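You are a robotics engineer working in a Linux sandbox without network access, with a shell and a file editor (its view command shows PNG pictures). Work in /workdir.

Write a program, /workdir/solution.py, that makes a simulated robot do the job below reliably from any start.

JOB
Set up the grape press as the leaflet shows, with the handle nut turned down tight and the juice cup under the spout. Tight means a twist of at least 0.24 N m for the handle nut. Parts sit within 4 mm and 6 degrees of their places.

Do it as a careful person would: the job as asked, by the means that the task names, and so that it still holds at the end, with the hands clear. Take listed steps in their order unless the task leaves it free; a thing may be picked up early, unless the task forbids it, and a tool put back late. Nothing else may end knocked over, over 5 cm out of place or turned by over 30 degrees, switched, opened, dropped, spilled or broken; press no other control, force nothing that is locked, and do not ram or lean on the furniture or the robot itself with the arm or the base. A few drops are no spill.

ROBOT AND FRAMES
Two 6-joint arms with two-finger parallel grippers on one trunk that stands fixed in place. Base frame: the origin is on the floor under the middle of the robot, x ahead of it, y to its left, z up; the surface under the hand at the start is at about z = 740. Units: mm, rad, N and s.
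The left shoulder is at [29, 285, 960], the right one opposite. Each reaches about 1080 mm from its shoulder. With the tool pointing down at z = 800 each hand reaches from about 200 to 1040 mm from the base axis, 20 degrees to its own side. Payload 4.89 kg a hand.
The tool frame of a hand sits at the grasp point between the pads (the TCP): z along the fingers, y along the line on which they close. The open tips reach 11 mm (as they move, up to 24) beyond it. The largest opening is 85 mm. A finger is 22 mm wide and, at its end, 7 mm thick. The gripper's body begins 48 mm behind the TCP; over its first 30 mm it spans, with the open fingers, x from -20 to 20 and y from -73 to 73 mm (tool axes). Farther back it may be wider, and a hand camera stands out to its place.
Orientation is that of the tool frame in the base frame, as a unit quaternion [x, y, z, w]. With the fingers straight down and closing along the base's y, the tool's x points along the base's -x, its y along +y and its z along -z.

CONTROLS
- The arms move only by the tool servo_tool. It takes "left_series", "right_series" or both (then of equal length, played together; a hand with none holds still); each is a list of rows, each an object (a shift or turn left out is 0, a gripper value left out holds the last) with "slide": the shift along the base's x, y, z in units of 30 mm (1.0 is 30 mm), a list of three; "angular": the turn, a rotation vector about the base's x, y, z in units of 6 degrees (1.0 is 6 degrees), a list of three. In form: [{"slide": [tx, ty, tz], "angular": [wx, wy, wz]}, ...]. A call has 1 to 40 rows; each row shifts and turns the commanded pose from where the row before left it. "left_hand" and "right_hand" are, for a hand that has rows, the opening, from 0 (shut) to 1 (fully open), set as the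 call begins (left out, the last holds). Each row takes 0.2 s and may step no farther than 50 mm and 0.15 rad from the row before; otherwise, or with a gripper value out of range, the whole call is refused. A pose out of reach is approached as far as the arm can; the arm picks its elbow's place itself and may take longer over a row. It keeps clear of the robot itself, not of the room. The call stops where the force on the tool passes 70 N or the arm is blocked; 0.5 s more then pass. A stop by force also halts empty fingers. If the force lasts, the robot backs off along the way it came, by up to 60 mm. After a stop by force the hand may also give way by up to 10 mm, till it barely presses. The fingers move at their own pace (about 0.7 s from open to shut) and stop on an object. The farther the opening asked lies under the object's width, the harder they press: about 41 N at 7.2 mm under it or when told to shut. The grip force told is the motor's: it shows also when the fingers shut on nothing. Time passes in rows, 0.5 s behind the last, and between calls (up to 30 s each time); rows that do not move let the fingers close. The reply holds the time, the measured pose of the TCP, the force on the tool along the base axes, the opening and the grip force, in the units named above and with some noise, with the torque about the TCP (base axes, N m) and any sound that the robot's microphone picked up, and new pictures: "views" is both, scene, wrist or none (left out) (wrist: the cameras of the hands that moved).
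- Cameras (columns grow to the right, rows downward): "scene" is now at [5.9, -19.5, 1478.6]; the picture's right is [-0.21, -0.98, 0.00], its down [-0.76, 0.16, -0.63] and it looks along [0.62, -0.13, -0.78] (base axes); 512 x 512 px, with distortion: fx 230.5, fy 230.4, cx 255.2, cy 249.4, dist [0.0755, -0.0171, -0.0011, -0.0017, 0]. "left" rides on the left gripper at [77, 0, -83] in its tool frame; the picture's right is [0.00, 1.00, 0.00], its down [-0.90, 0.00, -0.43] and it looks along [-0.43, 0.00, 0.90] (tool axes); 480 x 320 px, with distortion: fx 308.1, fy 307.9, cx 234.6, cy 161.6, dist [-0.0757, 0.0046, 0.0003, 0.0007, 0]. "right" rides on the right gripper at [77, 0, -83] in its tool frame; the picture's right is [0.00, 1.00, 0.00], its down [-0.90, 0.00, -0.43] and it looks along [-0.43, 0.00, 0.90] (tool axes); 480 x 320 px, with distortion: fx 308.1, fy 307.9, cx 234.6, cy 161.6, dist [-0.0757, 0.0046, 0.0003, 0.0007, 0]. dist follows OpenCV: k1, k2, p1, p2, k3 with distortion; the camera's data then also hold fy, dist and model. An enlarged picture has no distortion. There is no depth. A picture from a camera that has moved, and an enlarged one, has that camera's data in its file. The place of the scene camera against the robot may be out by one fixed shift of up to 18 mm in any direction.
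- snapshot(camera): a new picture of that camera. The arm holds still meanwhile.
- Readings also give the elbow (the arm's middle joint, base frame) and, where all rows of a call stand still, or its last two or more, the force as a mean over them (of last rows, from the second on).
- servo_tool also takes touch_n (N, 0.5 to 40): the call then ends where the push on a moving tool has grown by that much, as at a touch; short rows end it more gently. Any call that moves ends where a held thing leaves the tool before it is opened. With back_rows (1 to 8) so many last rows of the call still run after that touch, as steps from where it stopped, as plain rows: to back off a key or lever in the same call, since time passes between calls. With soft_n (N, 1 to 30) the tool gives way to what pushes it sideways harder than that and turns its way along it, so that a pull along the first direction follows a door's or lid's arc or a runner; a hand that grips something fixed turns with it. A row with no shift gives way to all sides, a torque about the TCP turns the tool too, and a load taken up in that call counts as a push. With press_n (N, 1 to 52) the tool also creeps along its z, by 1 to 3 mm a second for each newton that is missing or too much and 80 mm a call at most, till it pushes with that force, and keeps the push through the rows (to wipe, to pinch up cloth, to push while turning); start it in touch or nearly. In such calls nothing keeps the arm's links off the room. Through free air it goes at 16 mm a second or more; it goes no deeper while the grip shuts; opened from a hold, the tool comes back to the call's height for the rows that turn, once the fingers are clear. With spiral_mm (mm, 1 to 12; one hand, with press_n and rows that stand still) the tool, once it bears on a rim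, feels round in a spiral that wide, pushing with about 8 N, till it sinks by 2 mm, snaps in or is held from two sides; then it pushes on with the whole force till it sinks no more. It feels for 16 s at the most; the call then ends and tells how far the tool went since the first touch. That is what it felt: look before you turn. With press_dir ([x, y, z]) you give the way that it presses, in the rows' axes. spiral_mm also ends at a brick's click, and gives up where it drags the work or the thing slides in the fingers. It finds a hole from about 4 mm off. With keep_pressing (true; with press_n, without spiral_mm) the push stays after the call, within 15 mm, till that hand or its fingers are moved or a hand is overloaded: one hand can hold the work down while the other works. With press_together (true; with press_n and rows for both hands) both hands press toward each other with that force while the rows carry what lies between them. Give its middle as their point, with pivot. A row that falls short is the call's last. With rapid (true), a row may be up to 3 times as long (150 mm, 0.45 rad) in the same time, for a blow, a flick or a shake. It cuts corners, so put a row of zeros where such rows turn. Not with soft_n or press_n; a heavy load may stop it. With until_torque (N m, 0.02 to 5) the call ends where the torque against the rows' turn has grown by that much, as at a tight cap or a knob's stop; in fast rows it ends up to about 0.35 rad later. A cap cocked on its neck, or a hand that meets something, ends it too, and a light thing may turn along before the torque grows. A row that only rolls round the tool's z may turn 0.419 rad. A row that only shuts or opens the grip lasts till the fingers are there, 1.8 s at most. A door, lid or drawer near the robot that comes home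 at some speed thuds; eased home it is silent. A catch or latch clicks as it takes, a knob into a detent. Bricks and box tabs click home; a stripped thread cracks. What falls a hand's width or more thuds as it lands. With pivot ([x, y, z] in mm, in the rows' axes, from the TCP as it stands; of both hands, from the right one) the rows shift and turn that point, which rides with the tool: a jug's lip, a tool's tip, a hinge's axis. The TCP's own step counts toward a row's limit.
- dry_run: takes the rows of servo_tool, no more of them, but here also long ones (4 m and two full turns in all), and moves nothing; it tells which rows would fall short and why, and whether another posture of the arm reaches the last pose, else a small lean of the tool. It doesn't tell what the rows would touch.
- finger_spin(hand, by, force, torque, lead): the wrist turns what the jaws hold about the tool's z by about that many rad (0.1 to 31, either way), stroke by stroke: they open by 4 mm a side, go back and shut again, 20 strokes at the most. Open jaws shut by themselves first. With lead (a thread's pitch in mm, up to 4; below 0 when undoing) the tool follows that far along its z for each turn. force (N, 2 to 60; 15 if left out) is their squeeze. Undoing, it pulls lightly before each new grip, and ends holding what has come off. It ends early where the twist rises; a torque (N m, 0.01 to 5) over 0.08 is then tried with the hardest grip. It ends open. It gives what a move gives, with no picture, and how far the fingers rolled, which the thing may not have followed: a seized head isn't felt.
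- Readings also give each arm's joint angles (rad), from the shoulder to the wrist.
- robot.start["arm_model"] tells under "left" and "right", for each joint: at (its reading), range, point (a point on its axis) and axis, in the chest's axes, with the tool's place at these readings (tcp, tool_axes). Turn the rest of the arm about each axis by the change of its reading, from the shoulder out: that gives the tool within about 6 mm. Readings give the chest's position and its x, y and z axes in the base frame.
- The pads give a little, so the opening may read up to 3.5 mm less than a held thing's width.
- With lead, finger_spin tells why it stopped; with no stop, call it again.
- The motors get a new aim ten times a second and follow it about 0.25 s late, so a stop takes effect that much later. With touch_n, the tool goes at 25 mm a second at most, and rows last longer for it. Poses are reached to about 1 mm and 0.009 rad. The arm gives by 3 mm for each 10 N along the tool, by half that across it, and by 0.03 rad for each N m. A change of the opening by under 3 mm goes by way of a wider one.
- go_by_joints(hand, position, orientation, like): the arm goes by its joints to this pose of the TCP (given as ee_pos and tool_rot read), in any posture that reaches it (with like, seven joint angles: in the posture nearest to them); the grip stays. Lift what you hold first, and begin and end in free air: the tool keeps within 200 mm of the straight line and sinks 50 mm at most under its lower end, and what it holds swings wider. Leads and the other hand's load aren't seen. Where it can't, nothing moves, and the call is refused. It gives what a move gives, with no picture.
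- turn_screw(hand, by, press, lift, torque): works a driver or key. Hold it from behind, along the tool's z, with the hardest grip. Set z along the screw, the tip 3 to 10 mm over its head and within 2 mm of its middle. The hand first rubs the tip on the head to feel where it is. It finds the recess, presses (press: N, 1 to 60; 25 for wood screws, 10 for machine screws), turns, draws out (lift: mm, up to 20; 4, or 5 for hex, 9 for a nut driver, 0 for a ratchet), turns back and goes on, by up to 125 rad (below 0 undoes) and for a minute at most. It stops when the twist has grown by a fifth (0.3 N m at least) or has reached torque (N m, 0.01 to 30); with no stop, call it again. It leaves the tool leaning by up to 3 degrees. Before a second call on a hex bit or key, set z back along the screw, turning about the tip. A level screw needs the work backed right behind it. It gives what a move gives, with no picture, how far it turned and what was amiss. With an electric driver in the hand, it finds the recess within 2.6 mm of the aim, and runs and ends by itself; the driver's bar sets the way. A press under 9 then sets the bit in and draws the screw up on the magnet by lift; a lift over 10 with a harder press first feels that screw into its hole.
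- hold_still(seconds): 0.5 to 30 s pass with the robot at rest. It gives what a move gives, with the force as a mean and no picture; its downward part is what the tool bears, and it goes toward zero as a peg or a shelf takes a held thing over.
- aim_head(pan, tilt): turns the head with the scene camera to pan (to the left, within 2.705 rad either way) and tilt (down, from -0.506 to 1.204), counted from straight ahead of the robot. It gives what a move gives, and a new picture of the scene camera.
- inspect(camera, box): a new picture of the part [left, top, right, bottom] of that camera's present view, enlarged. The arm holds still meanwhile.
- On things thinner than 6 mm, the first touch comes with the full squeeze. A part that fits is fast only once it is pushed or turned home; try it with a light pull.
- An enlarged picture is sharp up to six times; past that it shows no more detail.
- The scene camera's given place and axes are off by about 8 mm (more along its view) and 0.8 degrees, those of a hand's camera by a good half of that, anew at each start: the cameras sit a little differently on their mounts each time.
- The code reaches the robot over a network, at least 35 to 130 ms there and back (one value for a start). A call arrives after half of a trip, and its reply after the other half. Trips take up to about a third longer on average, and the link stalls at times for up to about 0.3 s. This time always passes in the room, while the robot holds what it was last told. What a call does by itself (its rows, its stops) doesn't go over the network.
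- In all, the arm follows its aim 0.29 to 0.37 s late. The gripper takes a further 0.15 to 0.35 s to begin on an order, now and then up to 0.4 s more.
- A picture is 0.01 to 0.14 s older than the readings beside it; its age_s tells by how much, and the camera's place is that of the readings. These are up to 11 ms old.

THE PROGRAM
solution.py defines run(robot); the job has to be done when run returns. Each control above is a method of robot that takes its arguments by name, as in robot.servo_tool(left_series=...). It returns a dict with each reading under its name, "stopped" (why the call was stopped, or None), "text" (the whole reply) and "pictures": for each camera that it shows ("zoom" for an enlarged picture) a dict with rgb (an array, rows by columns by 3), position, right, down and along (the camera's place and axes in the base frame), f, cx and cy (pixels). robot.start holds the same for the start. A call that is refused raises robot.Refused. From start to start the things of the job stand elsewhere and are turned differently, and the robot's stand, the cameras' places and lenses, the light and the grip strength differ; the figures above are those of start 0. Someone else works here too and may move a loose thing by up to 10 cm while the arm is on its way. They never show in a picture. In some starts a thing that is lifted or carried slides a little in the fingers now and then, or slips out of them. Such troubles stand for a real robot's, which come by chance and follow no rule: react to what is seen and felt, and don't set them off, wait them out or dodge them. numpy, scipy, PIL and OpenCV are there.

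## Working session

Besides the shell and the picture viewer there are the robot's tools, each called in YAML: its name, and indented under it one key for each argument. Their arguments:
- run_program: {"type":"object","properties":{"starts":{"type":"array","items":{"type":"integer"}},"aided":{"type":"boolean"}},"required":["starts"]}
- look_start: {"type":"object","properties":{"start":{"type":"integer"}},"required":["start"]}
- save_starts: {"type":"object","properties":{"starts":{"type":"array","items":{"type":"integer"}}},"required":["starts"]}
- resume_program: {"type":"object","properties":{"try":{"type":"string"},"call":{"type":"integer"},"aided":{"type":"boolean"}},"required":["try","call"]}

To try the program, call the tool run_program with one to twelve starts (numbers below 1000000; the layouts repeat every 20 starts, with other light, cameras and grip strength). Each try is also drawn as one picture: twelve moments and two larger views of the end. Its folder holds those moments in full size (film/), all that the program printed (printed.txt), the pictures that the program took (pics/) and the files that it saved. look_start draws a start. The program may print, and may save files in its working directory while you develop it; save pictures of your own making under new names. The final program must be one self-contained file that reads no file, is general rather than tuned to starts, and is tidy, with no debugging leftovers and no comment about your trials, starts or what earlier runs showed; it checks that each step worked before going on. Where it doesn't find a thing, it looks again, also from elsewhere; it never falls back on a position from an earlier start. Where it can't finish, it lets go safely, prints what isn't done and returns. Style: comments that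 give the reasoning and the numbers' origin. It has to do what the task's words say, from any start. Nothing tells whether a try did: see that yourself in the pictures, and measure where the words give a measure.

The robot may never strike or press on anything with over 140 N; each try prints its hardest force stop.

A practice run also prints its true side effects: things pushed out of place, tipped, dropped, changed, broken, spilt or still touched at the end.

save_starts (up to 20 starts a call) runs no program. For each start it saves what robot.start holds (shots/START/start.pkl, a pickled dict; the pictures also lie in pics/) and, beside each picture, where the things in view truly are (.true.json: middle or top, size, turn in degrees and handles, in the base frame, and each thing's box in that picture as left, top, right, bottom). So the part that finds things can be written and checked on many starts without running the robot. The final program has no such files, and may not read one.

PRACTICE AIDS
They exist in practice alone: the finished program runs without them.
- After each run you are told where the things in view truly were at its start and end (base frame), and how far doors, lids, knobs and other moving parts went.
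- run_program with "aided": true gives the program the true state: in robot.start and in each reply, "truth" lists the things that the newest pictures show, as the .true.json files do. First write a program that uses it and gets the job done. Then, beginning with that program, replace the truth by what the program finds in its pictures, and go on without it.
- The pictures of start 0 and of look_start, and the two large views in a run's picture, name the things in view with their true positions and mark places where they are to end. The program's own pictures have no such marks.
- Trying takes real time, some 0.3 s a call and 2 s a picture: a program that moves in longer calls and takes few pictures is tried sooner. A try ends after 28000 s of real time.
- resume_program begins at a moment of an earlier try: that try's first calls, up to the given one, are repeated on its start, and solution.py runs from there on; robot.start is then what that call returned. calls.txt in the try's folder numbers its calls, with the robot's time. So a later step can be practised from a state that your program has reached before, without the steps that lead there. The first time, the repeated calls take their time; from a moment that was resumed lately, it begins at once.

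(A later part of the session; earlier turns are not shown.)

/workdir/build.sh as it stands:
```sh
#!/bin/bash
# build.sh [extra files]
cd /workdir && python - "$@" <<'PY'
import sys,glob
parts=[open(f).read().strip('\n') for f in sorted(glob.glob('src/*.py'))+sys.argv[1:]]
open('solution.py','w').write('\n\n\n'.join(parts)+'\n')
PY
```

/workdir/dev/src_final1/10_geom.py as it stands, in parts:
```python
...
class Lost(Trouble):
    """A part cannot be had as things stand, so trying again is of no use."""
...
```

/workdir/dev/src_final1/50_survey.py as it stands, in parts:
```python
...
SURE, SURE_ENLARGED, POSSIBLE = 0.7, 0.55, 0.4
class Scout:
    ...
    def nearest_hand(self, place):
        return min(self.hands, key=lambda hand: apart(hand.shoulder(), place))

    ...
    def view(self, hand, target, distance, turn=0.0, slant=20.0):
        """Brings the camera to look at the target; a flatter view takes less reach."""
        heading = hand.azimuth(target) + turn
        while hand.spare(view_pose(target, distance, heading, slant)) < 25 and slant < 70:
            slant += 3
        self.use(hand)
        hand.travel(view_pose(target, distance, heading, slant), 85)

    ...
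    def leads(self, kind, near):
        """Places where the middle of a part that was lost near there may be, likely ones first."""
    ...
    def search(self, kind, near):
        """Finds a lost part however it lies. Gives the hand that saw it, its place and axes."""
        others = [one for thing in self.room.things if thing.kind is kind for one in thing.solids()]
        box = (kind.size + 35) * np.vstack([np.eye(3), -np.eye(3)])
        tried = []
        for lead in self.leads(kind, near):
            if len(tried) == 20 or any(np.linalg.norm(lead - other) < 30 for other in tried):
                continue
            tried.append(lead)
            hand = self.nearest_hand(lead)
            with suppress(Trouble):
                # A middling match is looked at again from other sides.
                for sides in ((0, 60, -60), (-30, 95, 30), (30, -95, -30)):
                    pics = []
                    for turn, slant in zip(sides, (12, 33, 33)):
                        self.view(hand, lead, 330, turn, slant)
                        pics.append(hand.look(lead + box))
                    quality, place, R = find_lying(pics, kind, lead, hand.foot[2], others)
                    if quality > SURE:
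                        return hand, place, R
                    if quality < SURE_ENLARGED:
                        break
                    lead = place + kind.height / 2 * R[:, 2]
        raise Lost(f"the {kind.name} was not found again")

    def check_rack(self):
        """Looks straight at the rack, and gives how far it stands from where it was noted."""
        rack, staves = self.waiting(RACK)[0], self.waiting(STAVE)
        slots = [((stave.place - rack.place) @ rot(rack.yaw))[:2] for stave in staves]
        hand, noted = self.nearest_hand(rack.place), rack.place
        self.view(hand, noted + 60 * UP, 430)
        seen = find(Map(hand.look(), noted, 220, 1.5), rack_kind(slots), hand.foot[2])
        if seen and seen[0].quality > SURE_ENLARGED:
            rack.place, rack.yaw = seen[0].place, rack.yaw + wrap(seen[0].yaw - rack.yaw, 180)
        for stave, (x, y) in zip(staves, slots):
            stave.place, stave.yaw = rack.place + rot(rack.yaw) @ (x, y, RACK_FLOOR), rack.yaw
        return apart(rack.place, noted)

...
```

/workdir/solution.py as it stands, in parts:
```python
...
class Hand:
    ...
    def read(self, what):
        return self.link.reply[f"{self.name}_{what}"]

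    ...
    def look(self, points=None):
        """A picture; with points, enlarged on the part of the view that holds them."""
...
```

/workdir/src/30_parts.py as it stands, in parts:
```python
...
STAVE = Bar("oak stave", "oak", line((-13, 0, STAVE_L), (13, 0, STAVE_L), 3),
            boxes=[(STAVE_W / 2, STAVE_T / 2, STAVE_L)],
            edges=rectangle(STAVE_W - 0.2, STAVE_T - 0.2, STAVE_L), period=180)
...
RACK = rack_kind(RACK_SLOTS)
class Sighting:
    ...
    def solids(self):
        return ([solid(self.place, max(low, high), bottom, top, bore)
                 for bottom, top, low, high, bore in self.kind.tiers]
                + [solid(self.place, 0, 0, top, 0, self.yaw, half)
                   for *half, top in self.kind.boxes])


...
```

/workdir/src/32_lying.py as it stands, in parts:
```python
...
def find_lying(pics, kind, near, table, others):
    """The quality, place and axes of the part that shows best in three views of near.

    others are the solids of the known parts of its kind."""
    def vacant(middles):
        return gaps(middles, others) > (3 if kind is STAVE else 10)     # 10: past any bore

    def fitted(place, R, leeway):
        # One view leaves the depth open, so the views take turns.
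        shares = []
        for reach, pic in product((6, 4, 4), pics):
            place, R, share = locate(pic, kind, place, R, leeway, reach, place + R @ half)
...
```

```bash
cd /workdir; grep -n "RACK_TOP.*=" src/*.py | head -3; python - <<'E'
p='src/50_survey.py'; s=open(p).read()
old=s[s.index("        others = [one for thing in self.room.things if thing.kind is kind for one in thing.solids()]"):s.index("    def check_rack")]
new='''        alike = (STAVE, RACK) if kind is STAVE else (kind,)
        others = [one for thing in self.room.things if thing.kind in alike for one in thing.solids()]
        box = (kind.size + 35) * np.vstack([np.eye(3), -np.eye(3)])
        tried, found = [], []
        for lead in self.leads(kind, near):
            if len(tried) == 20 or any(np.linalg.norm(lead - other) < 30 for other in tried):
                continue
            tried.append(lead)
            hand = self.nearest_hand(lead)
            with suppress(Trouble):
                # A middling match is looked at again from other sides.
                for sides in ((0, 60, -60), (-30, 95, 30), (30, -95, -30)):
                    pics = []
                    for turn, slant in zip(sides, (12, 33, 33)):
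                        self.view(hand, lead, 330, turn, slant)
                        pics.append(hand.look(lead + box))
                    quality, place, R = find_lying(pics, kind, lead, hand.foot[2], others)
                    # The rack is of the same oak, and its edges pass for up to 0.8 of a stave's.
                    if quality > (0.85 if kind is STAVE else SURE):
                        return hand, place, R
                    found.append((quality, hand, place, R))
                    if quality < SURE_ENLARGED:
                        break
                    lead = place + kind.height / 2 * R[:, 2]
        best = max(found, key=lambda one: one[0], default=(0,))
        if best[0] < SURE:
            raise Lost(f"the {kind.name} was not found again")
        return best[1:]

'''
s=s.replace(old,new)
s=s.replace('''        others = [one for thing in self.room.things if thing.kind in alike for one in thing.solids()]
''','''        others = [one for thing in self.room.things if thing.kind in alike
                  for one in thing.solids()]
''')
open(p,'w').write(s)
p='src/32_lying.py'; s=open(p).read()
s=s.replace("others are the solids of the known parts of its kind.","others are the solids of the known things that look like it.")
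open(p,'w').write(s)
E
./build.sh; awk 'length>100' solution.py; python -c "import solution"; python -m pyflakes solution.py 2>&1 | head; cat src/10_geom.py src/70_run.py; cat src/30_parts.py
```

```text
src/10_geom.py:21:RACK_FLOOR, RACK_TOP = 6.0, 22.0
src/30_parts.py:99:    return Kind("stave rack", "oak", face, boxes=[(103, 46, RACK_TOP)], edges=joined(base + tops),
python3.13: No module named pyflakes
"""Sets up the grape press in the leaflet's order.

Order: strainer, pressing plate, ten staves, hoop, two spacers, washer, handle nut, cup.
Lengths are mm and angles degrees. A tool pose is (x, y, z, heading, lean, roll): with all
angles 0 the fingers point down and close along y, and a lean swings them toward the heading.
The sizes of the parts and of the gripper were triangulated from hand camera pictures.
"""
from contextlib import suppress
from itertools import cycle, product

import cv2
import numpy as np
from scipy.optimize import least_squares
from scipy.spatial.transform import Rotation

TABLE = 740.0                           # the task's figure; the press's fit refines it
FLOOR, RING, TIP = 60.0, 80.0, 240.0    # pan floor, socket ring and spindle tip over the table
SOCKET_R, RING_IN, RING_OUT, PAN_R = 59.0, 49.8, 71.0, 94.0
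SPOUT_R = 123.0                         # the spout's mouth from the spindle
STAVE_W, STAVE_T, STAVE_L = 25.6, 9.6, 110.0
RACK_FLOOR, RACK_TOP = 6.0, 22.0
RACK_SLOTS = [(x, y) for x in (-80, -40, 0, 40, 80) for y in (-26, 26)]

CAMERA = np.array([77.0, 0.0, -83.0])   # nominal place of a hand camera in the tool frame
CAMERA_TILT = 25.5                      # it looks this much toward the fingers
DOWN = np.diag([-1.0, 1.0, -1.0])
UP = np.array([0.0, 0.0, 1.0])


class Trouble(Exception):
    """A step did not work; the text says what was seen or felt."""


class Lost(Trouble):
    """A part cannot be had as things stand, so trying again is of no use."""


def rot(yaw=0.0, lean=0.0, roll=0.0):
    return Rotation.from_euler("ZYX", [yaw, -lean, roll], degrees=True).as_matrix()


def axes(pose):
    return rot(*pose[3:]) @ DOWN


def angles(R):
    yaw, pitch, roll = Rotation.from_matrix(R @ DOWN).as_euler("ZYX", degrees=True)
    return np.array([yaw, -pitch, roll])


def way(yaw):
    """The level unit vector with this heading."""
    return np.array([np.cos(np.radians(yaw)), np.sin(np.radians(yaw)), 0.0])


def bearing(v):
    return float(np.degrees(np.arctan2(v[1], v[0])))


def wrap(angle, period=360.0):
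    return (angle + period / 2) % period - period / 2


def unit(v):
    return v / np.linalg.norm(v, axis=-1, keepdims=True)


def apart(a, b):
    """Level distance."""
    return float(np.hypot(a[0] - b[0], a[1] - b[1]))


def tilt(R):
    """How far these axes' z is from upright."""
    return float(np.degrees(np.arccos(min(1.0, R[2, 2]))))


def raised(pose, dz):
    return np.r_[pose[:2], pose[2] + dz, pose[3:]]




def run(robot):
    job = Job(robot)
    try:
        job.work()
        print("The press is set up.")
    except Exception as trouble:        # whatever went wrong, the hand still has to let go
        print(f"Stopped: {trouble}. Not done: {', '.join(job.todo)}.")
    try:
        job.leave()
    except Trouble as trouble:
        print(f"The hand could not be taken away: {trouble}.")
# ---------------------------------------------------------------- the parts

class Kind:
    """What a part looks like. Its own frame lies in the middle of its underside.

    It is made of tiers, which are cones (bottom, top, radius there, radius there, bore), and of
    boxes (half length, half width, top). edges show from anywhere above, the face points have
    its colour, and period is its symmetry in yaw (0: round)."""

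    def __init__(self, name, colour, face, tiers=(), boxes=(), edges=None, period=0):
        self.name, self.colour, self.face = name, colour, face.points
        self.tiers, self.boxes, self.period = tiers, boxes, period
        tops = [rim(radius, top) for _, top, _, radius, _ in tiers]
        mouth = [rim(bore, top) for _, top, _, _, bore in tiers[-1:]]
        self.edges = joined(tops + mouth + ([edges] if edges else []))
        self.radius = float(np.hypot(*self.edges.points[:, :2].T).max())
        self.height = max([tier[1] for tier in tiers] + [box[2] for box in boxes])
        self.size = max(self.radius, self.height / 2)
        # Points inside it, which have its colour from any side.
        self.core = (self.face * (1, 1, 0) + tiers[0][1] / 2 * UP if tiers
                     else line((0, 0, 0), self.height * UP, 12).points)

    def hull(self):
        """Points on its outside, under 20 mm apart."""
        rims = [circle(r, z, int(r / 2) + 4).points for bottom, top, low, high, bore in self.tiers
                for r in np.arange(max(low, high), bore, -19) for z in (bottom, top)]
        faces = [[(x, y, z)] for length, width, top in self.boxes for y in (-width, width)
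                 for x in np.linspace(-length, length, int(length / 10) + 2)
                 for z in np.linspace(0, top, int(top / 20) + 2)]
        return np.vstack(rims + faces)

    def lowest(self, place, R):
        """The height of its lowest point when it has this place and these axes."""
        return place[2] + (self.hull() @ R[2]).min()

    def contains(self, points):
        """Which points lie in it by over 0.3 mm."""
        x, y, z = np.moveaxis(points, -1, 0)
        r, inside = np.hypot(x, y), np.zeros(x.shape, bool)
        for bottom, top, low, high, bore in self.tiers:
            depth = np.interp(z, (bottom, top), (low, high)) - r
            inside |= np.min([z - bottom, top - z, depth, high - bore - depth], 0) > 0.3
        return inside

    def outline(self, eye):
        """The edges that show from this point of its own frame, with its sides' contours."""
        parts = [self.edges]
        for bottom, top, low, high, _ in self.tiers:
            parts.append(rim(low, bottom))
            aside = np.degrees(np.arccos(min(1.0, high / np.hypot(*eye[:2]))))
            for u in (way(bearing(eye) + aside), way(bearing(eye) - aside)):
                if top - bottom > 10 and aside:
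                    parts.append(line(low * u + bottom * UP, high * u + top * UP,
                                      int(top - bottom) // 3))
        outline = joined(parts)
        rays = unit(eye - outline.points)[:, None] * np.arange(1.0, 150.0)[:, None]
        return outline[~self.contains(outline.points[:, None] + rays).any(1)]


class Bar(Kind):
    """A part that is one box with rounded edges."""

    def outline(self, eye):
        half = np.array(self.boxes[0]) / (1, 1, 2)
        eye = eye - half[2] * UP
        parts = []
        for i, j, k in ((0, 1, 2), (1, 2, 0), (2, 0, 1)):
            for signs in ((1, 1), (1, -1), (-1, 1), (-1, -1)):
                # An edge makes a contour where just one of its two faces shows; the rounding
                # draws the contour in toward the hidden face.
                shown = [sign * eye[axis] > half[axis] for axis, sign in zip((j, k), signs)]
                if shown[0] != shown[1]:
                    middle = np.zeros(3)
                    middle[[j, k]] = signs * half[[j, k]]
                    towards = unit((eye - middle)[[j, k]])
                    out = np.array([-towards[1], towards[0]])
                    middle[[j, k]] += ROUNDING * (out * np.sign(out @ signs) - signs)
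                    along = np.eye(3)[i] * (half[i] - ROUNDING)
                    parts.append(line(middle - along, middle + along, int(10 + half[i] / 8)))
        return joined(parts).placed(half[2] * UP)


def rim(radius, z):
    return circle(radius, z, int(12 + radius))


ROUNDING = 2.5
STAVE = Bar("oak stave", "oak", line((-13, 0, STAVE_L), (13, 0, STAVE_L), 3),
            boxes=[(STAVE_W / 2, STAVE_T / 2, STAVE_L)],
            edges=rectangle(STAVE_W - 0.2, STAVE_T - 0.2, STAVE_L), period=180)


def rack_kind(slots):
    """The rack with staves in these slots; its base is 206 by 92."""
    base = [line((-103, 46 * s, RACK_TOP), (103, 46 * s, RACK_TOP), 16)
            + line((103 * s, -46, RACK_TOP), (103 * s, 46, RACK_TOP), 8) for s in (1, -1)]
    tops = [STAVE.edges.placed([x, y, RACK_FLOOR]) for x, y in slots]
    face = Outline(*[np.vstack([STAVE.face + (x, y, RACK_FLOOR) for x, y in slots])] * 2)
    return Kind("stave rack", "oak", face, boxes=[(103, 46, RACK_TOP)], edges=joined(base + tops),
                period=180 if len(slots) == len(RACK_SLOTS) else 360)


def handle_end(side):
    """The edges of one of the nut's two arms and of the ball on it."""
    ball = circle(8, 11, 12)
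    return (joined([line((18 * side, y, 11), (46 * side, y, 11), 6) for y in (-5, 5)])
            + ball[ball.points[:, 0] * side > -5].placed([NUT_ARM * side, 0, 0]))


NUT_ARM = 54.3      # from the hub's middle to a ball's
STRAINER = Kind("strainer disc", "steel", circle(32, 3),
                [(0, 3, 47, 47, 6.6), (3, 24, 12, 12, 6.6)])
PLATE = Kind("pressing plate", "oak", circle(38, 15),
             [(0, 15.2, 47, 47, 6.4), (15.2, 61.4, 12.8, 12.8, 6.4)])
HOOP = Kind("basket hoop", "red", circle(60, 23), [(0, 23, 72, 68, 52.7)])
SPACER = Kind("oak spacer", "oak", circle(16, 30), [(0, 30, 24, 24, 7.8)])
WASHER = Kind("thrust washer", "brass", circle(13, 8), [(0, 8, 18, 18, 7.2)])
CUP = Kind("juice cup", "cream", circle(24.6, 42, 12) + circle(15, 42, 36),
           [(0, 42.2, 22.8, 26, 23.3)])
NUT = Kind("handle nut", "red",
           line((-60, 0, 16), (-8, 0, 16), 8) + line((8, 0, 16), (60, 0, 16), 8),
           [(0, 22, 15, 15, 6.2)], [(NUT_ARM + 8, 8, 19)], handle_end(1) + handle_end(-1), 180)
RACK = rack_kind(RACK_SLOTS)


class Sighting:
    """A part seen at place (the middle of its underside), turned by yaw."""

    def __init__(self, kind, place, yaw, quality=1.0):
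        self.kind, self.place, self.yaw, self.quality = kind, place, yaw, quality

    def hull(self, margin=0.0):
        """Points round it, that much farther out."""
        points = self.kind.hull()
        points[:, :2] *= 1 + margin / self.kind.radius
        return points @ rot(self.yaw).T + self.place

    def solids(self):
        return ([solid(self.place, max(low, high), bottom, top, bore)
                 for bottom, top, low, high, bore in self.kind.tiers]
                + [solid(self.place, 0, 0, top, 0, self.yaw, half)
                   for *half, top in self.kind.boxes])


def unhidden(pic, points, balls):
    """Which points the camera sees past these balls, which are grown to close their gaps."""
    rays, centres = points - pic.p, balls[:, :3] - pic.p
    depth = unit(rays) @ centres.T
    aside = np.sqrt(np.maximum((centres ** 2).sum(1) - depth ** 2, 0))
    before = (depth > 30) & (depth < np.linalg.norm(rays, axis=1)[:, None] + 8)
    return ~(before & (aside < balls[:, 3] + 4)).any(1)


def locate(pic, kind, place, R, leeway, reach=3.0, pivot=None):
    """Fits a part's pose to its edges. Gives its place, its axes and the share of edges seen.

    leeway is how far it may be shifted along its own axes and turned about them, through pivot;
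    reach is how far off its edges may lie, in mm."""
    pivot = place if pivot is None else pivot
    outline = kind.outline(R.T @ (pic.p - place))
    if pic.balls is not None:
        outline = outline[unhidden(pic, outline.points @ R.T + place, pic.balls)]
    if not len(outline.points):
        return place, R, 0.0
    leeway = np.array(leeway, float)
    free = leeway > 0

    def pose(numbers):
        x = np.zeros(6)
        x[free] = numbers
        turn = Rotation.from_rotvec(R @ x[3:], degrees=True).as_matrix()
        return pivot + turn @ (place - pivot) + R @ x[:3], turn @ R

    pixel = pic.pixel(place + R[:, 2] * kind.height / 2)
    x, share = fit(pic, lambda x: outline.placed(*pose(x)), np.zeros(free.sum()), leeway[free],
                   np.maximum(2.0, np.array([reach, reach / 2, reach / 4, 0.5]) / pixel))
    return *pose(x), share


def locate_held(pic, kind, place, R, tcp):
    """As locate, for a part in the fingers: it may have slid down or swung about the pads."""
    if kind is STAVE:
        return locate_held_stave(pic, place, R)
    # The hoop is pinched on its sloping rim, which tips it sideways by some 5 degrees.
    rolls = (0, 6, -6) if kind is HOOP else (0,)
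    leeway = (2, 1, 4, 4 if kind is HOOP else 1, 2, 1 * bool(kind.period))
    fits = []
    for slide, roll, swing in product((0, -5, -10), rolls, (0, -5, 5)):
        turn = Rotation.from_rotvec(R @ (roll, swing, 0), degrees=True).as_matrix()
        guess = tcp + turn @ (place - tcp) + slide * UP
        fits.append(locate(pic, kind, guess, turn @ R, leeway, 4, tcp))

    # From one view a swing with a slide looks much like no change. A part hangs under the pads
    # and seldom swings, so such a pose has to match clearly better to be believed.
    def belief(found):
        seen, turned, share = found
        swing = np.degrees(abs(turned[:, 2] @ R[:, 0]))
        return share - 0.005 * np.linalg.norm(seen - place) - 0.03 * swing

    return max(fits, key=belief)


def locate_held_stave(pic, place, R):
    """The camera sees a held stave edge-on: its top tells the slide, and its foot the swing."""
    heights = np.arange(-30, STAVE_L + 20, 0.25)
    lines = np.array([[(-STAVE_W / 2, y, z) for z in heights] for y in (-2.5, 0, 2.5)])
    uv, middle = pic.project(lines @ R.T + place), len(heights) // 2
    rows, tone = uv[1, :, 1], sample(pic.tone, uv)
    # Its top face is unevenly lit, but oak has much less blue than the wall or the leaflet.
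    blue = tone[:, middle:, 2].max(0)
    top = middle + np.argmax(blue > 0.6 * blue.max() + 0.4 * blue[0])
    # Its foot may show against more oak, but the wood's own grain has slopes under 8.
    slope = np.linalg.norm(np.gradient(tone, rows, axis=1), axis=2).max(0)
    foot = middle - np.argmax(slope[middle::-1] > 8)
    foot -= np.argmax(slope[foot::-1][:10])
    pads = place + (STAVE_L - 10) * R[:, 2]
    corners = np.array([[0.7 - STAVE_W / 2, 0, 0.7], [STAVE_W / 2 - 1.8, 0, STAVE_L]])     # rounded

    def pose(slide, swing):
        turn = Rotation.from_rotvec(swing * R[:, 1], degrees=True).as_matrix()
        return pads + turn @ (place - pads) - slide * R[:, 2], turn @ R

    def misses(x):
        seen, turned = pose(*x)
        return pic.project(corners @ turned.T + seen)[:, 1] - rows[[foot, top]]

    slide, swing = least_squares(misses, np.zeros(2)).x
    # The pads hold its last 20 mm, so anything beyond these bounds is not the stave.
    return *pose(slide, swing), float(-3 < slide < 17 and abs(swing) < 12)


def refine(pic, kind, place, yaw, reach=3.0):
    """Fits a standing part's place. The quality is the share of its edges and colour seen."""
    leeway = (2, 2, 0, 0, 0, 2 * bool(kind.period))
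    place, R, share = locate(pic, kind, place, rot(yaw), leeway, reach)
    colour = pic.share_of(kind.colour, kind.face @ R.T + place)
    return Sighting(kind, place, bearing(R[:, 0]), share * min(1.0, colour / 0.7))


def find(top, kind, level, count=3):
    """The best sightings of this kind on a map, standing at that height."""
    face, _ = top.level(top.pic.colour(kind.colour), level + kind.face[0, 2])
    # Between two yaws the outermost edge moves by two cells.
    turns = int(np.ceil(kind.period / np.degrees(2 * top.cell / kind.radius))) or 1
    best, best_yaw = np.zeros(face.shape), np.zeros(face.shape)
    for yaw in np.arange(turns) * kind.period / turns:
        R = rot(yaw)
        score = (np.maximum(top.match(kind.edges.placed(level * UP, R)), 0)
                 * top.gather(face, kind.face @ R.T, 1 / len(kind.face)))
        best_yaw[score > best] = yaw
        best = np.maximum(best, score)
    found = []
    for score, xy in top.peaks(best, count, min(kind.radius, 30)):
        if score > 0.2:
            yaw = best_yaw[np.all(top.xy == xy, axis=-1)][0]
            found.append(refine(top.pic, kind, np.r_[xy, level], yaw, 2.0))
            found[-1].quality = np.sqrt(found[-1].quality * score)
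    return sorted(found, key=lambda sighting: -sighting.quality)
```

```bash
cd /workdir; cat src/20_pic.py; sed -n 283,288p src/60_job.py
```

```text
# ---------------------------------------------------------------- pictures and outlines

def sample(image, uv):
    uv = np.clip(np.nan_to_num(uv), -1e4, 1e4).astype(np.float32)
    return cv2.remap(image, uv[..., 0], uv[..., 1], cv2.INTER_LINEAR,
                     borderMode=cv2.BORDER_REPLICATE)


# Hues as (log red/green, log green/blue) against the table, and how far they may stray.
COLOURS = {"oak": ((0.23, 0.35), (0.11, 0.14)), "brass": ((0.10, 0.55), (0.20, 0.30)),
           "red": ((0.95, 0.05), (0.70, 0.22)), "steel": ((0.0, 0.0), (0.12, 0.10)),
           "cream": ((0.02, 0.10), (0.10, 0.13))}


class Picture:
    """A picture with its camera model.

    mount is the camera's error, a shift and a turn, and cast is the hue it gives the table."""

    def __init__(self, data, mount=np.zeros(6), cast=None):
        self.rgb = np.asarray(data["rgb"]).astype(np.float32)
        self.f = np.array([data["f"], data.get("fy", data["f"])], float)
        self.c = np.array([data["cx"], data["cy"]], float)
        self.dist = np.array(data.get("dist", np.zeros(5)), float)
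        self.given_p = np.array(data["position"], float)
        self.given_R = Rotation.from_matrix(
            np.array([data["right"], data["down"], data["along"]], float).T).as_matrix()
        self.set_mount(mount)
        self.balls = None       # the gripper's, for a hand camera
        log = np.log(cv2.GaussianBlur(self.rgb, (0, 0), 0.8) + 8)
        self.hue, self.cast = log[..., :2] - log[..., 1:], cast
        if cast is None:
            # All else here is warmer than the grey table, so the coolest pixels tell the cast.
            lit = self.hue[log[..., 1] >= np.percentile(log[..., 1], 40)]
            self.cast = np.median(lit[lit.sum(1) <= np.percentile(lit.sum(1), 35)], axis=0)
        # The square root evens out the grain between dark and bright faces.
        self.tone = cv2.GaussianBlur(np.sqrt(self.rgb + 4) * 16, (0, 0), 0.8)

    def colour(self, name):
        """For each pixel, 0 to 1: how near its hue is to that colour's."""
        middle, spread = COLOURS[name]
        off = (self.hue - self.cast - middle) / spread
        return np.exp(-0.5 * ((off * off) ** 2).sum(-1)).astype(np.float32)

    def share_of(self, name, points):
        """How much of these points shows that colour."""
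        uv = self.project(points)
        return float((sample(self.colour(name), uv[None])[0] * self.shows(uv, 0)).mean())

    def set_mount(self, mount):
        self.p = self.given_p + self.given_R @ mount[:3]
        self.R = self.given_R @ Rotation.from_rotvec(np.radians(mount[3:])).as_matrix()

    def project(self, points):
        d = (np.asarray(points, float) - self.p) @ self.R
        # Points behind or far beside the camera are sent well outside the picture.
        x = np.clip(d[..., :2] / np.maximum(d[..., 2:], 1e-3), -1.6, 1.6)
        if self.dist.any():
            k1, k2, p1, p2, k3 = self.dist
            a, b = x[..., 0], x[..., 1]
            r2 = a * a + b * b
            g = 1 + r2 * (k1 + r2 * (k2 + r2 * k3))
            x = np.stack([a * g + 2 * p1 * a * b + p2 * (r2 + 2 * a * a),
                          b * g + p1 * (r2 + 2 * b * b) + 2 * p2 * a * b], -1)
        return x * self.f + self.c

    def shows(self, uv, border=3):
        size = np.array(self.rgb.shape[1::-1])
        return np.all((uv >= border) & (uv < size - 1 - border), axis=-1)

    def pixel(self, point):
        """The size of a pixel at that point, in mm."""
        return float((point - self.p) @ self.R[:, 2] / self.f[0])


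class Outline:
    """Points on edges, each with the edge's direction."""

    def __init__(self, points, tangents):
        self.points, self.tangents = np.asarray(points, float), np.asarray(tangents, float)

    def __add__(self, other):
        return Outline(np.vstack([self.points, other.points]),
                       np.vstack([self.tangents, other.tangents]))

    def __getitem__(self, keep):
        return Outline(self.points[keep], self.tangents[keep])

    def placed(self, p, R=np.eye(3)):
        return Outline(self.points @ R.T + p, self.tangents @ R.T)


def joined(outlines):
    return sum(outlines[1:], outlines[0])


def circle(radius, z, count=48):
    a = (np.arange(count) + 0.5) * 2 * np.pi / count
    return Outline(np.c_[radius * np.cos(a), radius * np.sin(a), np.full(count, z)],
                   np.c_[-np.sin(a), np.cos(a), np.zeros(count)])


def line(a, b, count):
    """Points on the middle part of a straight edge, away from its corners."""
    a, b = np.array(a, float), np.array(b, float)
    share = (np.arange(count)[:, None] + 1.0) / (count + 1)
    return Outline(a + share * (b - a), np.tile(unit(b - a), (count, 1)))


def rectangle(long, short, z):
    x, y = long / 2, short / 2
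    return joined([line((-x, s * y, z), (x, s * y, z), 6) + line((s * x, -y, z), (s * x, y, z), 3)
                   for s in (1, -1)])


def find_edges(pic, outline, reach):
    """Looks across each outline point, reach pixels either way, for the nearest strong edge.

    Gives the edges' pixels, their normals, and where there was one."""
    uv = pic.project(outline.points)
    t = pic.project(outline.points + 0.5 * outline.tangents) - uv + 1e-9
    normal = unit(np.c_[-t[:, 1], t[:, 0]])
    steps = np.arange(-reach - 1.0, reach + 1.01, 0.5)
    profile = sample(pic.tone, uv[:, None] + steps[None, :, None] * normal[:, None])
    slope = np.linalg.norm(profile[:, 2:] - profile[:, :-2], axis=-1)
    steps, middle = steps[2:-2], slope[:, 1:-1]
    peaks = (middle >= slope[:, :-2]) & (middle >= slope[:, 2:])
    k = (peaks * np.sqrt(middle) * np.exp(-0.5 * (steps / reach) ** 2)).argmax(1)
    i = np.arange(len(k))
    a, b, c = slope[i, k], slope[i, k + 1], slope[i, k + 2]
    fine = np.clip(0.5 * (a - c) / np.minimum(a - 2 * b + c, -1e-6), -1, 1)
    found = peaks[i, k] & (b > 3.0) & pic.shows(uv)     # 3 lies just over the grain's slope
    return uv + (steps[k] + 0.5 * fine)[:, None] * normal, normal, found


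def fit(pic, model, guess, leeway, reaches):
    """Moves the numbers in guess till the outline model(numbers) lies on the picture's edges.

    leeway is how far each number is expected to be off, and reaches are the search widths in
    pixels, pass by pass. Gives the numbers and the share of points that lie on an edge."""
    x = np.zeros(len(guess))        # in units of the leeway
    for reach in reaches:
        uv, normal, found = find_edges(pic, model(guess + x * leeway), reach)
        drawn = np.array([pic.project(model(guess + (x + step) * leeway).points)
                          for step in np.vstack([np.zeros(len(x)), 0.05 * np.eye(len(x))])])
        misses = ((drawn - uv) * normal).sum(-1)[:, found]
        slopes, step = (misses[1:] - misses[0]) / 0.05, np.zeros(len(x))
        for spread in np.maximum(0.5, reach / np.array([1, 2, 3, 4, 4, 4])):
            # Far misses count little, and as neighbours err alike, four count as one reading.
            weights = slopes / (4 * (spread ** 2 + (misses[0] + step @ slopes) ** 2))
            step = -np.linalg.solve(weights @ slopes.T + np.eye(len(x)), weights @ misses[0] + x)
        x = x + step
    hits = np.abs(misses[0] + step @ slopes) < max(0.9, reach / 2)
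    return guess + x * leeway, float(hits.sum() / max(pic.shows(drawn[0]).sum(), 20))


class Map:
    """A square of the table, redrawn from one picture as if seen from straight above."""

    def __init__(self, pic, centre, half, cell):
        self.pic, self.cell, self.fields = pic, cell, {}
        side = np.arange(-half, half + cell / 2, cell)
        self.xy = np.stack(np.meshgrid(centre[0] + side, centre[1] + side, indexing="ij"), -1)

    def level(self, image, z):
        """The image laid on the plane at height z; 0 where the picture does not reach."""
        uv = self.pic.project(np.dstack([self.xy, np.full(self.xy.shape[:2], z)]))
        shown = self.pic.shows(uv, 1)
        values = sample(image, uv)
        return values * (shown[..., None] if values.ndim == 3 else shown), shown

    def edge_field(self, z):
        """Edge directions as doubled angles, so that dark-light and light-dark count alike."""
        if z not in self.fields:
            tone, shown = self.level(self.pic.tone, z)
            gx, gy = np.gradient(cv2.GaussianBlur(tone, (0, 0), 0.6), axis=(0, 1))
            inside = cv2.erode(shown.astype(np.uint8), np.ones((7, 7), np.uint8))
            weight = inside / ((gx * gx + gy * gy).sum(-1) + 12.0)
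            self.fields[z] = [(part.sum(-1) * weight).astype(np.float32)
                              for part in (gx * gx - gy * gy, 2 * gx * gy)]
        return self.fields[z]

    def gather(self, field, points, weights):
        """For each cell, the weighted sum of the field at these offsets from it."""
        cells = np.round(points[:, :2] / self.cell).astype(int)
        half = np.abs(cells).max()
        kernel = np.zeros((2 * half + 1,) * 2, np.float32)
        np.add.at(kernel, tuple((cells + half).T), weights)
        return cv2.filter2D(field, -1, kernel, borderType=cv2.BORDER_CONSTANT)

    def match(self, outline):
        """How well the outline, shifted to each cell, lies on edges: 1 at best."""
        score = 0.0
        heights = np.round(outline.points[:, 2], 1)
        for z in np.unique(heights):
            part = outline[heights == z]
            tx, ty = part.tangents[:, 0], part.tangents[:, 1]
            for field, weights in zip(self.edge_field(z), (ty * ty - tx * tx, -2 * tx * ty)):
                score = score + self.gather(field, part.points, weights)
        return score / len(heights)

    def peaks(self, score, count, spacing):
        """The best cells, at least spacing apart, as (score, xy)."""
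        score, found = score.copy(), []
        for _ in range(count):
            i = np.unravel_index(score.argmax(), score.shape)
            found.append((float(score[i]), self.xy[i]))
            score[np.linalg.norm(self.xy - self.xy[i], axis=-1) < spacing] = -1
        return found


# The ring's top: its two rims and the ten sockets, which lie 18 degrees off the spout.
SOCKET_RING = joined(
    [circle(RING_IN, 0), circle(RING_OUT, 0)]
    + [rectangle(STAVE_W + 0.6, STAVE_T + 0.6, 0).placed(SOCKET_R * way(a), rot(a + 90))
       for a in range(18, 360, 36)])


def pan_candidates(pic):
    """The places ahead of the robot that look most like a red dish of the pan's size."""
    top = Map(pic, (700, 0), 700, 5.0)
    dish = np.vstack([circle(r, 0, 2 * r).points for r in range(5, int(PAN_R), 5)])
    score = top.gather(top.level(pic.colour("red"), TABLE + RING)[0], dish, 1 / len(dish))
    return [np.r_[xy, TABLE + RING] for value, xy in top.peaks(score, 3, 150) if value > 0.4]


def find_ring(pic, near, half):
    """The socket ring's middle and yaw (up to a multiple of 36) in one picture, or None."""
    top, fits = Map(pic, near, half + 80, 1.25), []
    # An uncalibrated camera may see the ring some 15 mm too high or too low.
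    for z in near[2] + np.array([0, 8, -8, 16, -16]):
        score, xy, yaw = max((top.peaks(top.match(SOCKET_RING.placed(z * UP, rot(yaw))), 1, 0)[0]
                              + (yaw,) for yaw in range(-18, 18, 3)), key=lambda found: found[0])
        ring, share = fit(pic, lambda x: SOCKET_RING.placed(x[:3], rot(x[3])),
                          np.r_[xy, z, yaw], np.array([8, 8, 15, 3.0]), (4, 3, 2, 2))
        fits.append((score * share, ring))
    quality, ring = max(fits, key=lambda found: found[0])
    # Off the ring, under half the outline lies along edges, and under 0.4 of it on them.
    return ring if quality > 0.25 else None


def calibrate(pics, rings):
    """Fits the camera's mount and the ring's place together to views from several sides.

    Gives the mount, the ring (x, y, z, yaw) and the median miss in pixels."""
    edges = [find_edges(pic, SOCKET_RING.placed(ring[:3], rot(ring[3])), 2)
             for pic, ring in zip(pics, rings)]
    # Each view numbered the sockets by its own yaw.
    turns = [36 * round((ring[3] - rings[0][3]) / 36) for ring in rings]
    leeway = np.array([5, 5, 5, 0.5, 0.5, 0.5])     # the task's figures for a hand camera

    # A view's given place is unsteady by 0.1 mm, so each may also slide by half a pixel.
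    leeway = np.r_[leeway, np.full(4, np.inf), np.full(2 * len(pics), 0.5)]

    def misses(x):
        off = []
        for pic, (uv, normal, found), turn, slide in zip(pics, edges, turns, x[10:].reshape(-1, 2)):
            pic.set_mount(x[:6])
            points = SOCKET_RING.placed(x[6:9], rot(x[9] + turn)).points
            off.append(((pic.project(points) + slide - uv) * normal).sum(1)[found])
        return np.concatenate(off + [0.4 * x / leeway])

    x = least_squares(misses, np.r_[np.zeros(6), rings[0], np.zeros(2 * len(pics))]).x
    x = least_squares(misses, x, loss="soft_l1", f_scale=0.5).x
    return x[:6], x[6:10], float(max(np.median(np.abs(misses(x))), np.abs(x[10:]).max() / 4))


            tcp = np.r_[(spot + turn @ (goal[:3] - middle))[:2], level]
            pose = hand.pose_of(tcp, turn @ axes(goal))
            room = self.room.clearance(hand.balls(pose, hold.width + ROOM), solids)
            if room > 20 and hand.reaches(pose, 15) and gaps(spot, solids) > hold.kind.size:
                merit = -apart(spot, middle) / 20 - abs(pose[3] - hand.azimuth(pose)) / 15
                best = max(best, (merit, pose), key=lambda option: option[0])
```

```bash
cd /workdir; ./build.sh; rm -rf dev/src_final2; cp -r src dev/src_final2; md5sum solution.py; tail -15 solution.py
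```

```text
a70bb0521b093ac0c1083a2cdf29add3  solution.py
        if hand:
            self.park(hand)


def run(robot):
    job = Job(robot)
    try:
        job.work()
        print("The press is set up.")
    except Exception as trouble:        # whatever went wrong, the hand still has to let go
        print(f"Stopped: {trouble}. Not done: {', '.join(job.todo)}.")
    try:
        job.leave()
    except Trouble as trouble:
        print(f"The hand could not be taken away: {trouble}.")
```

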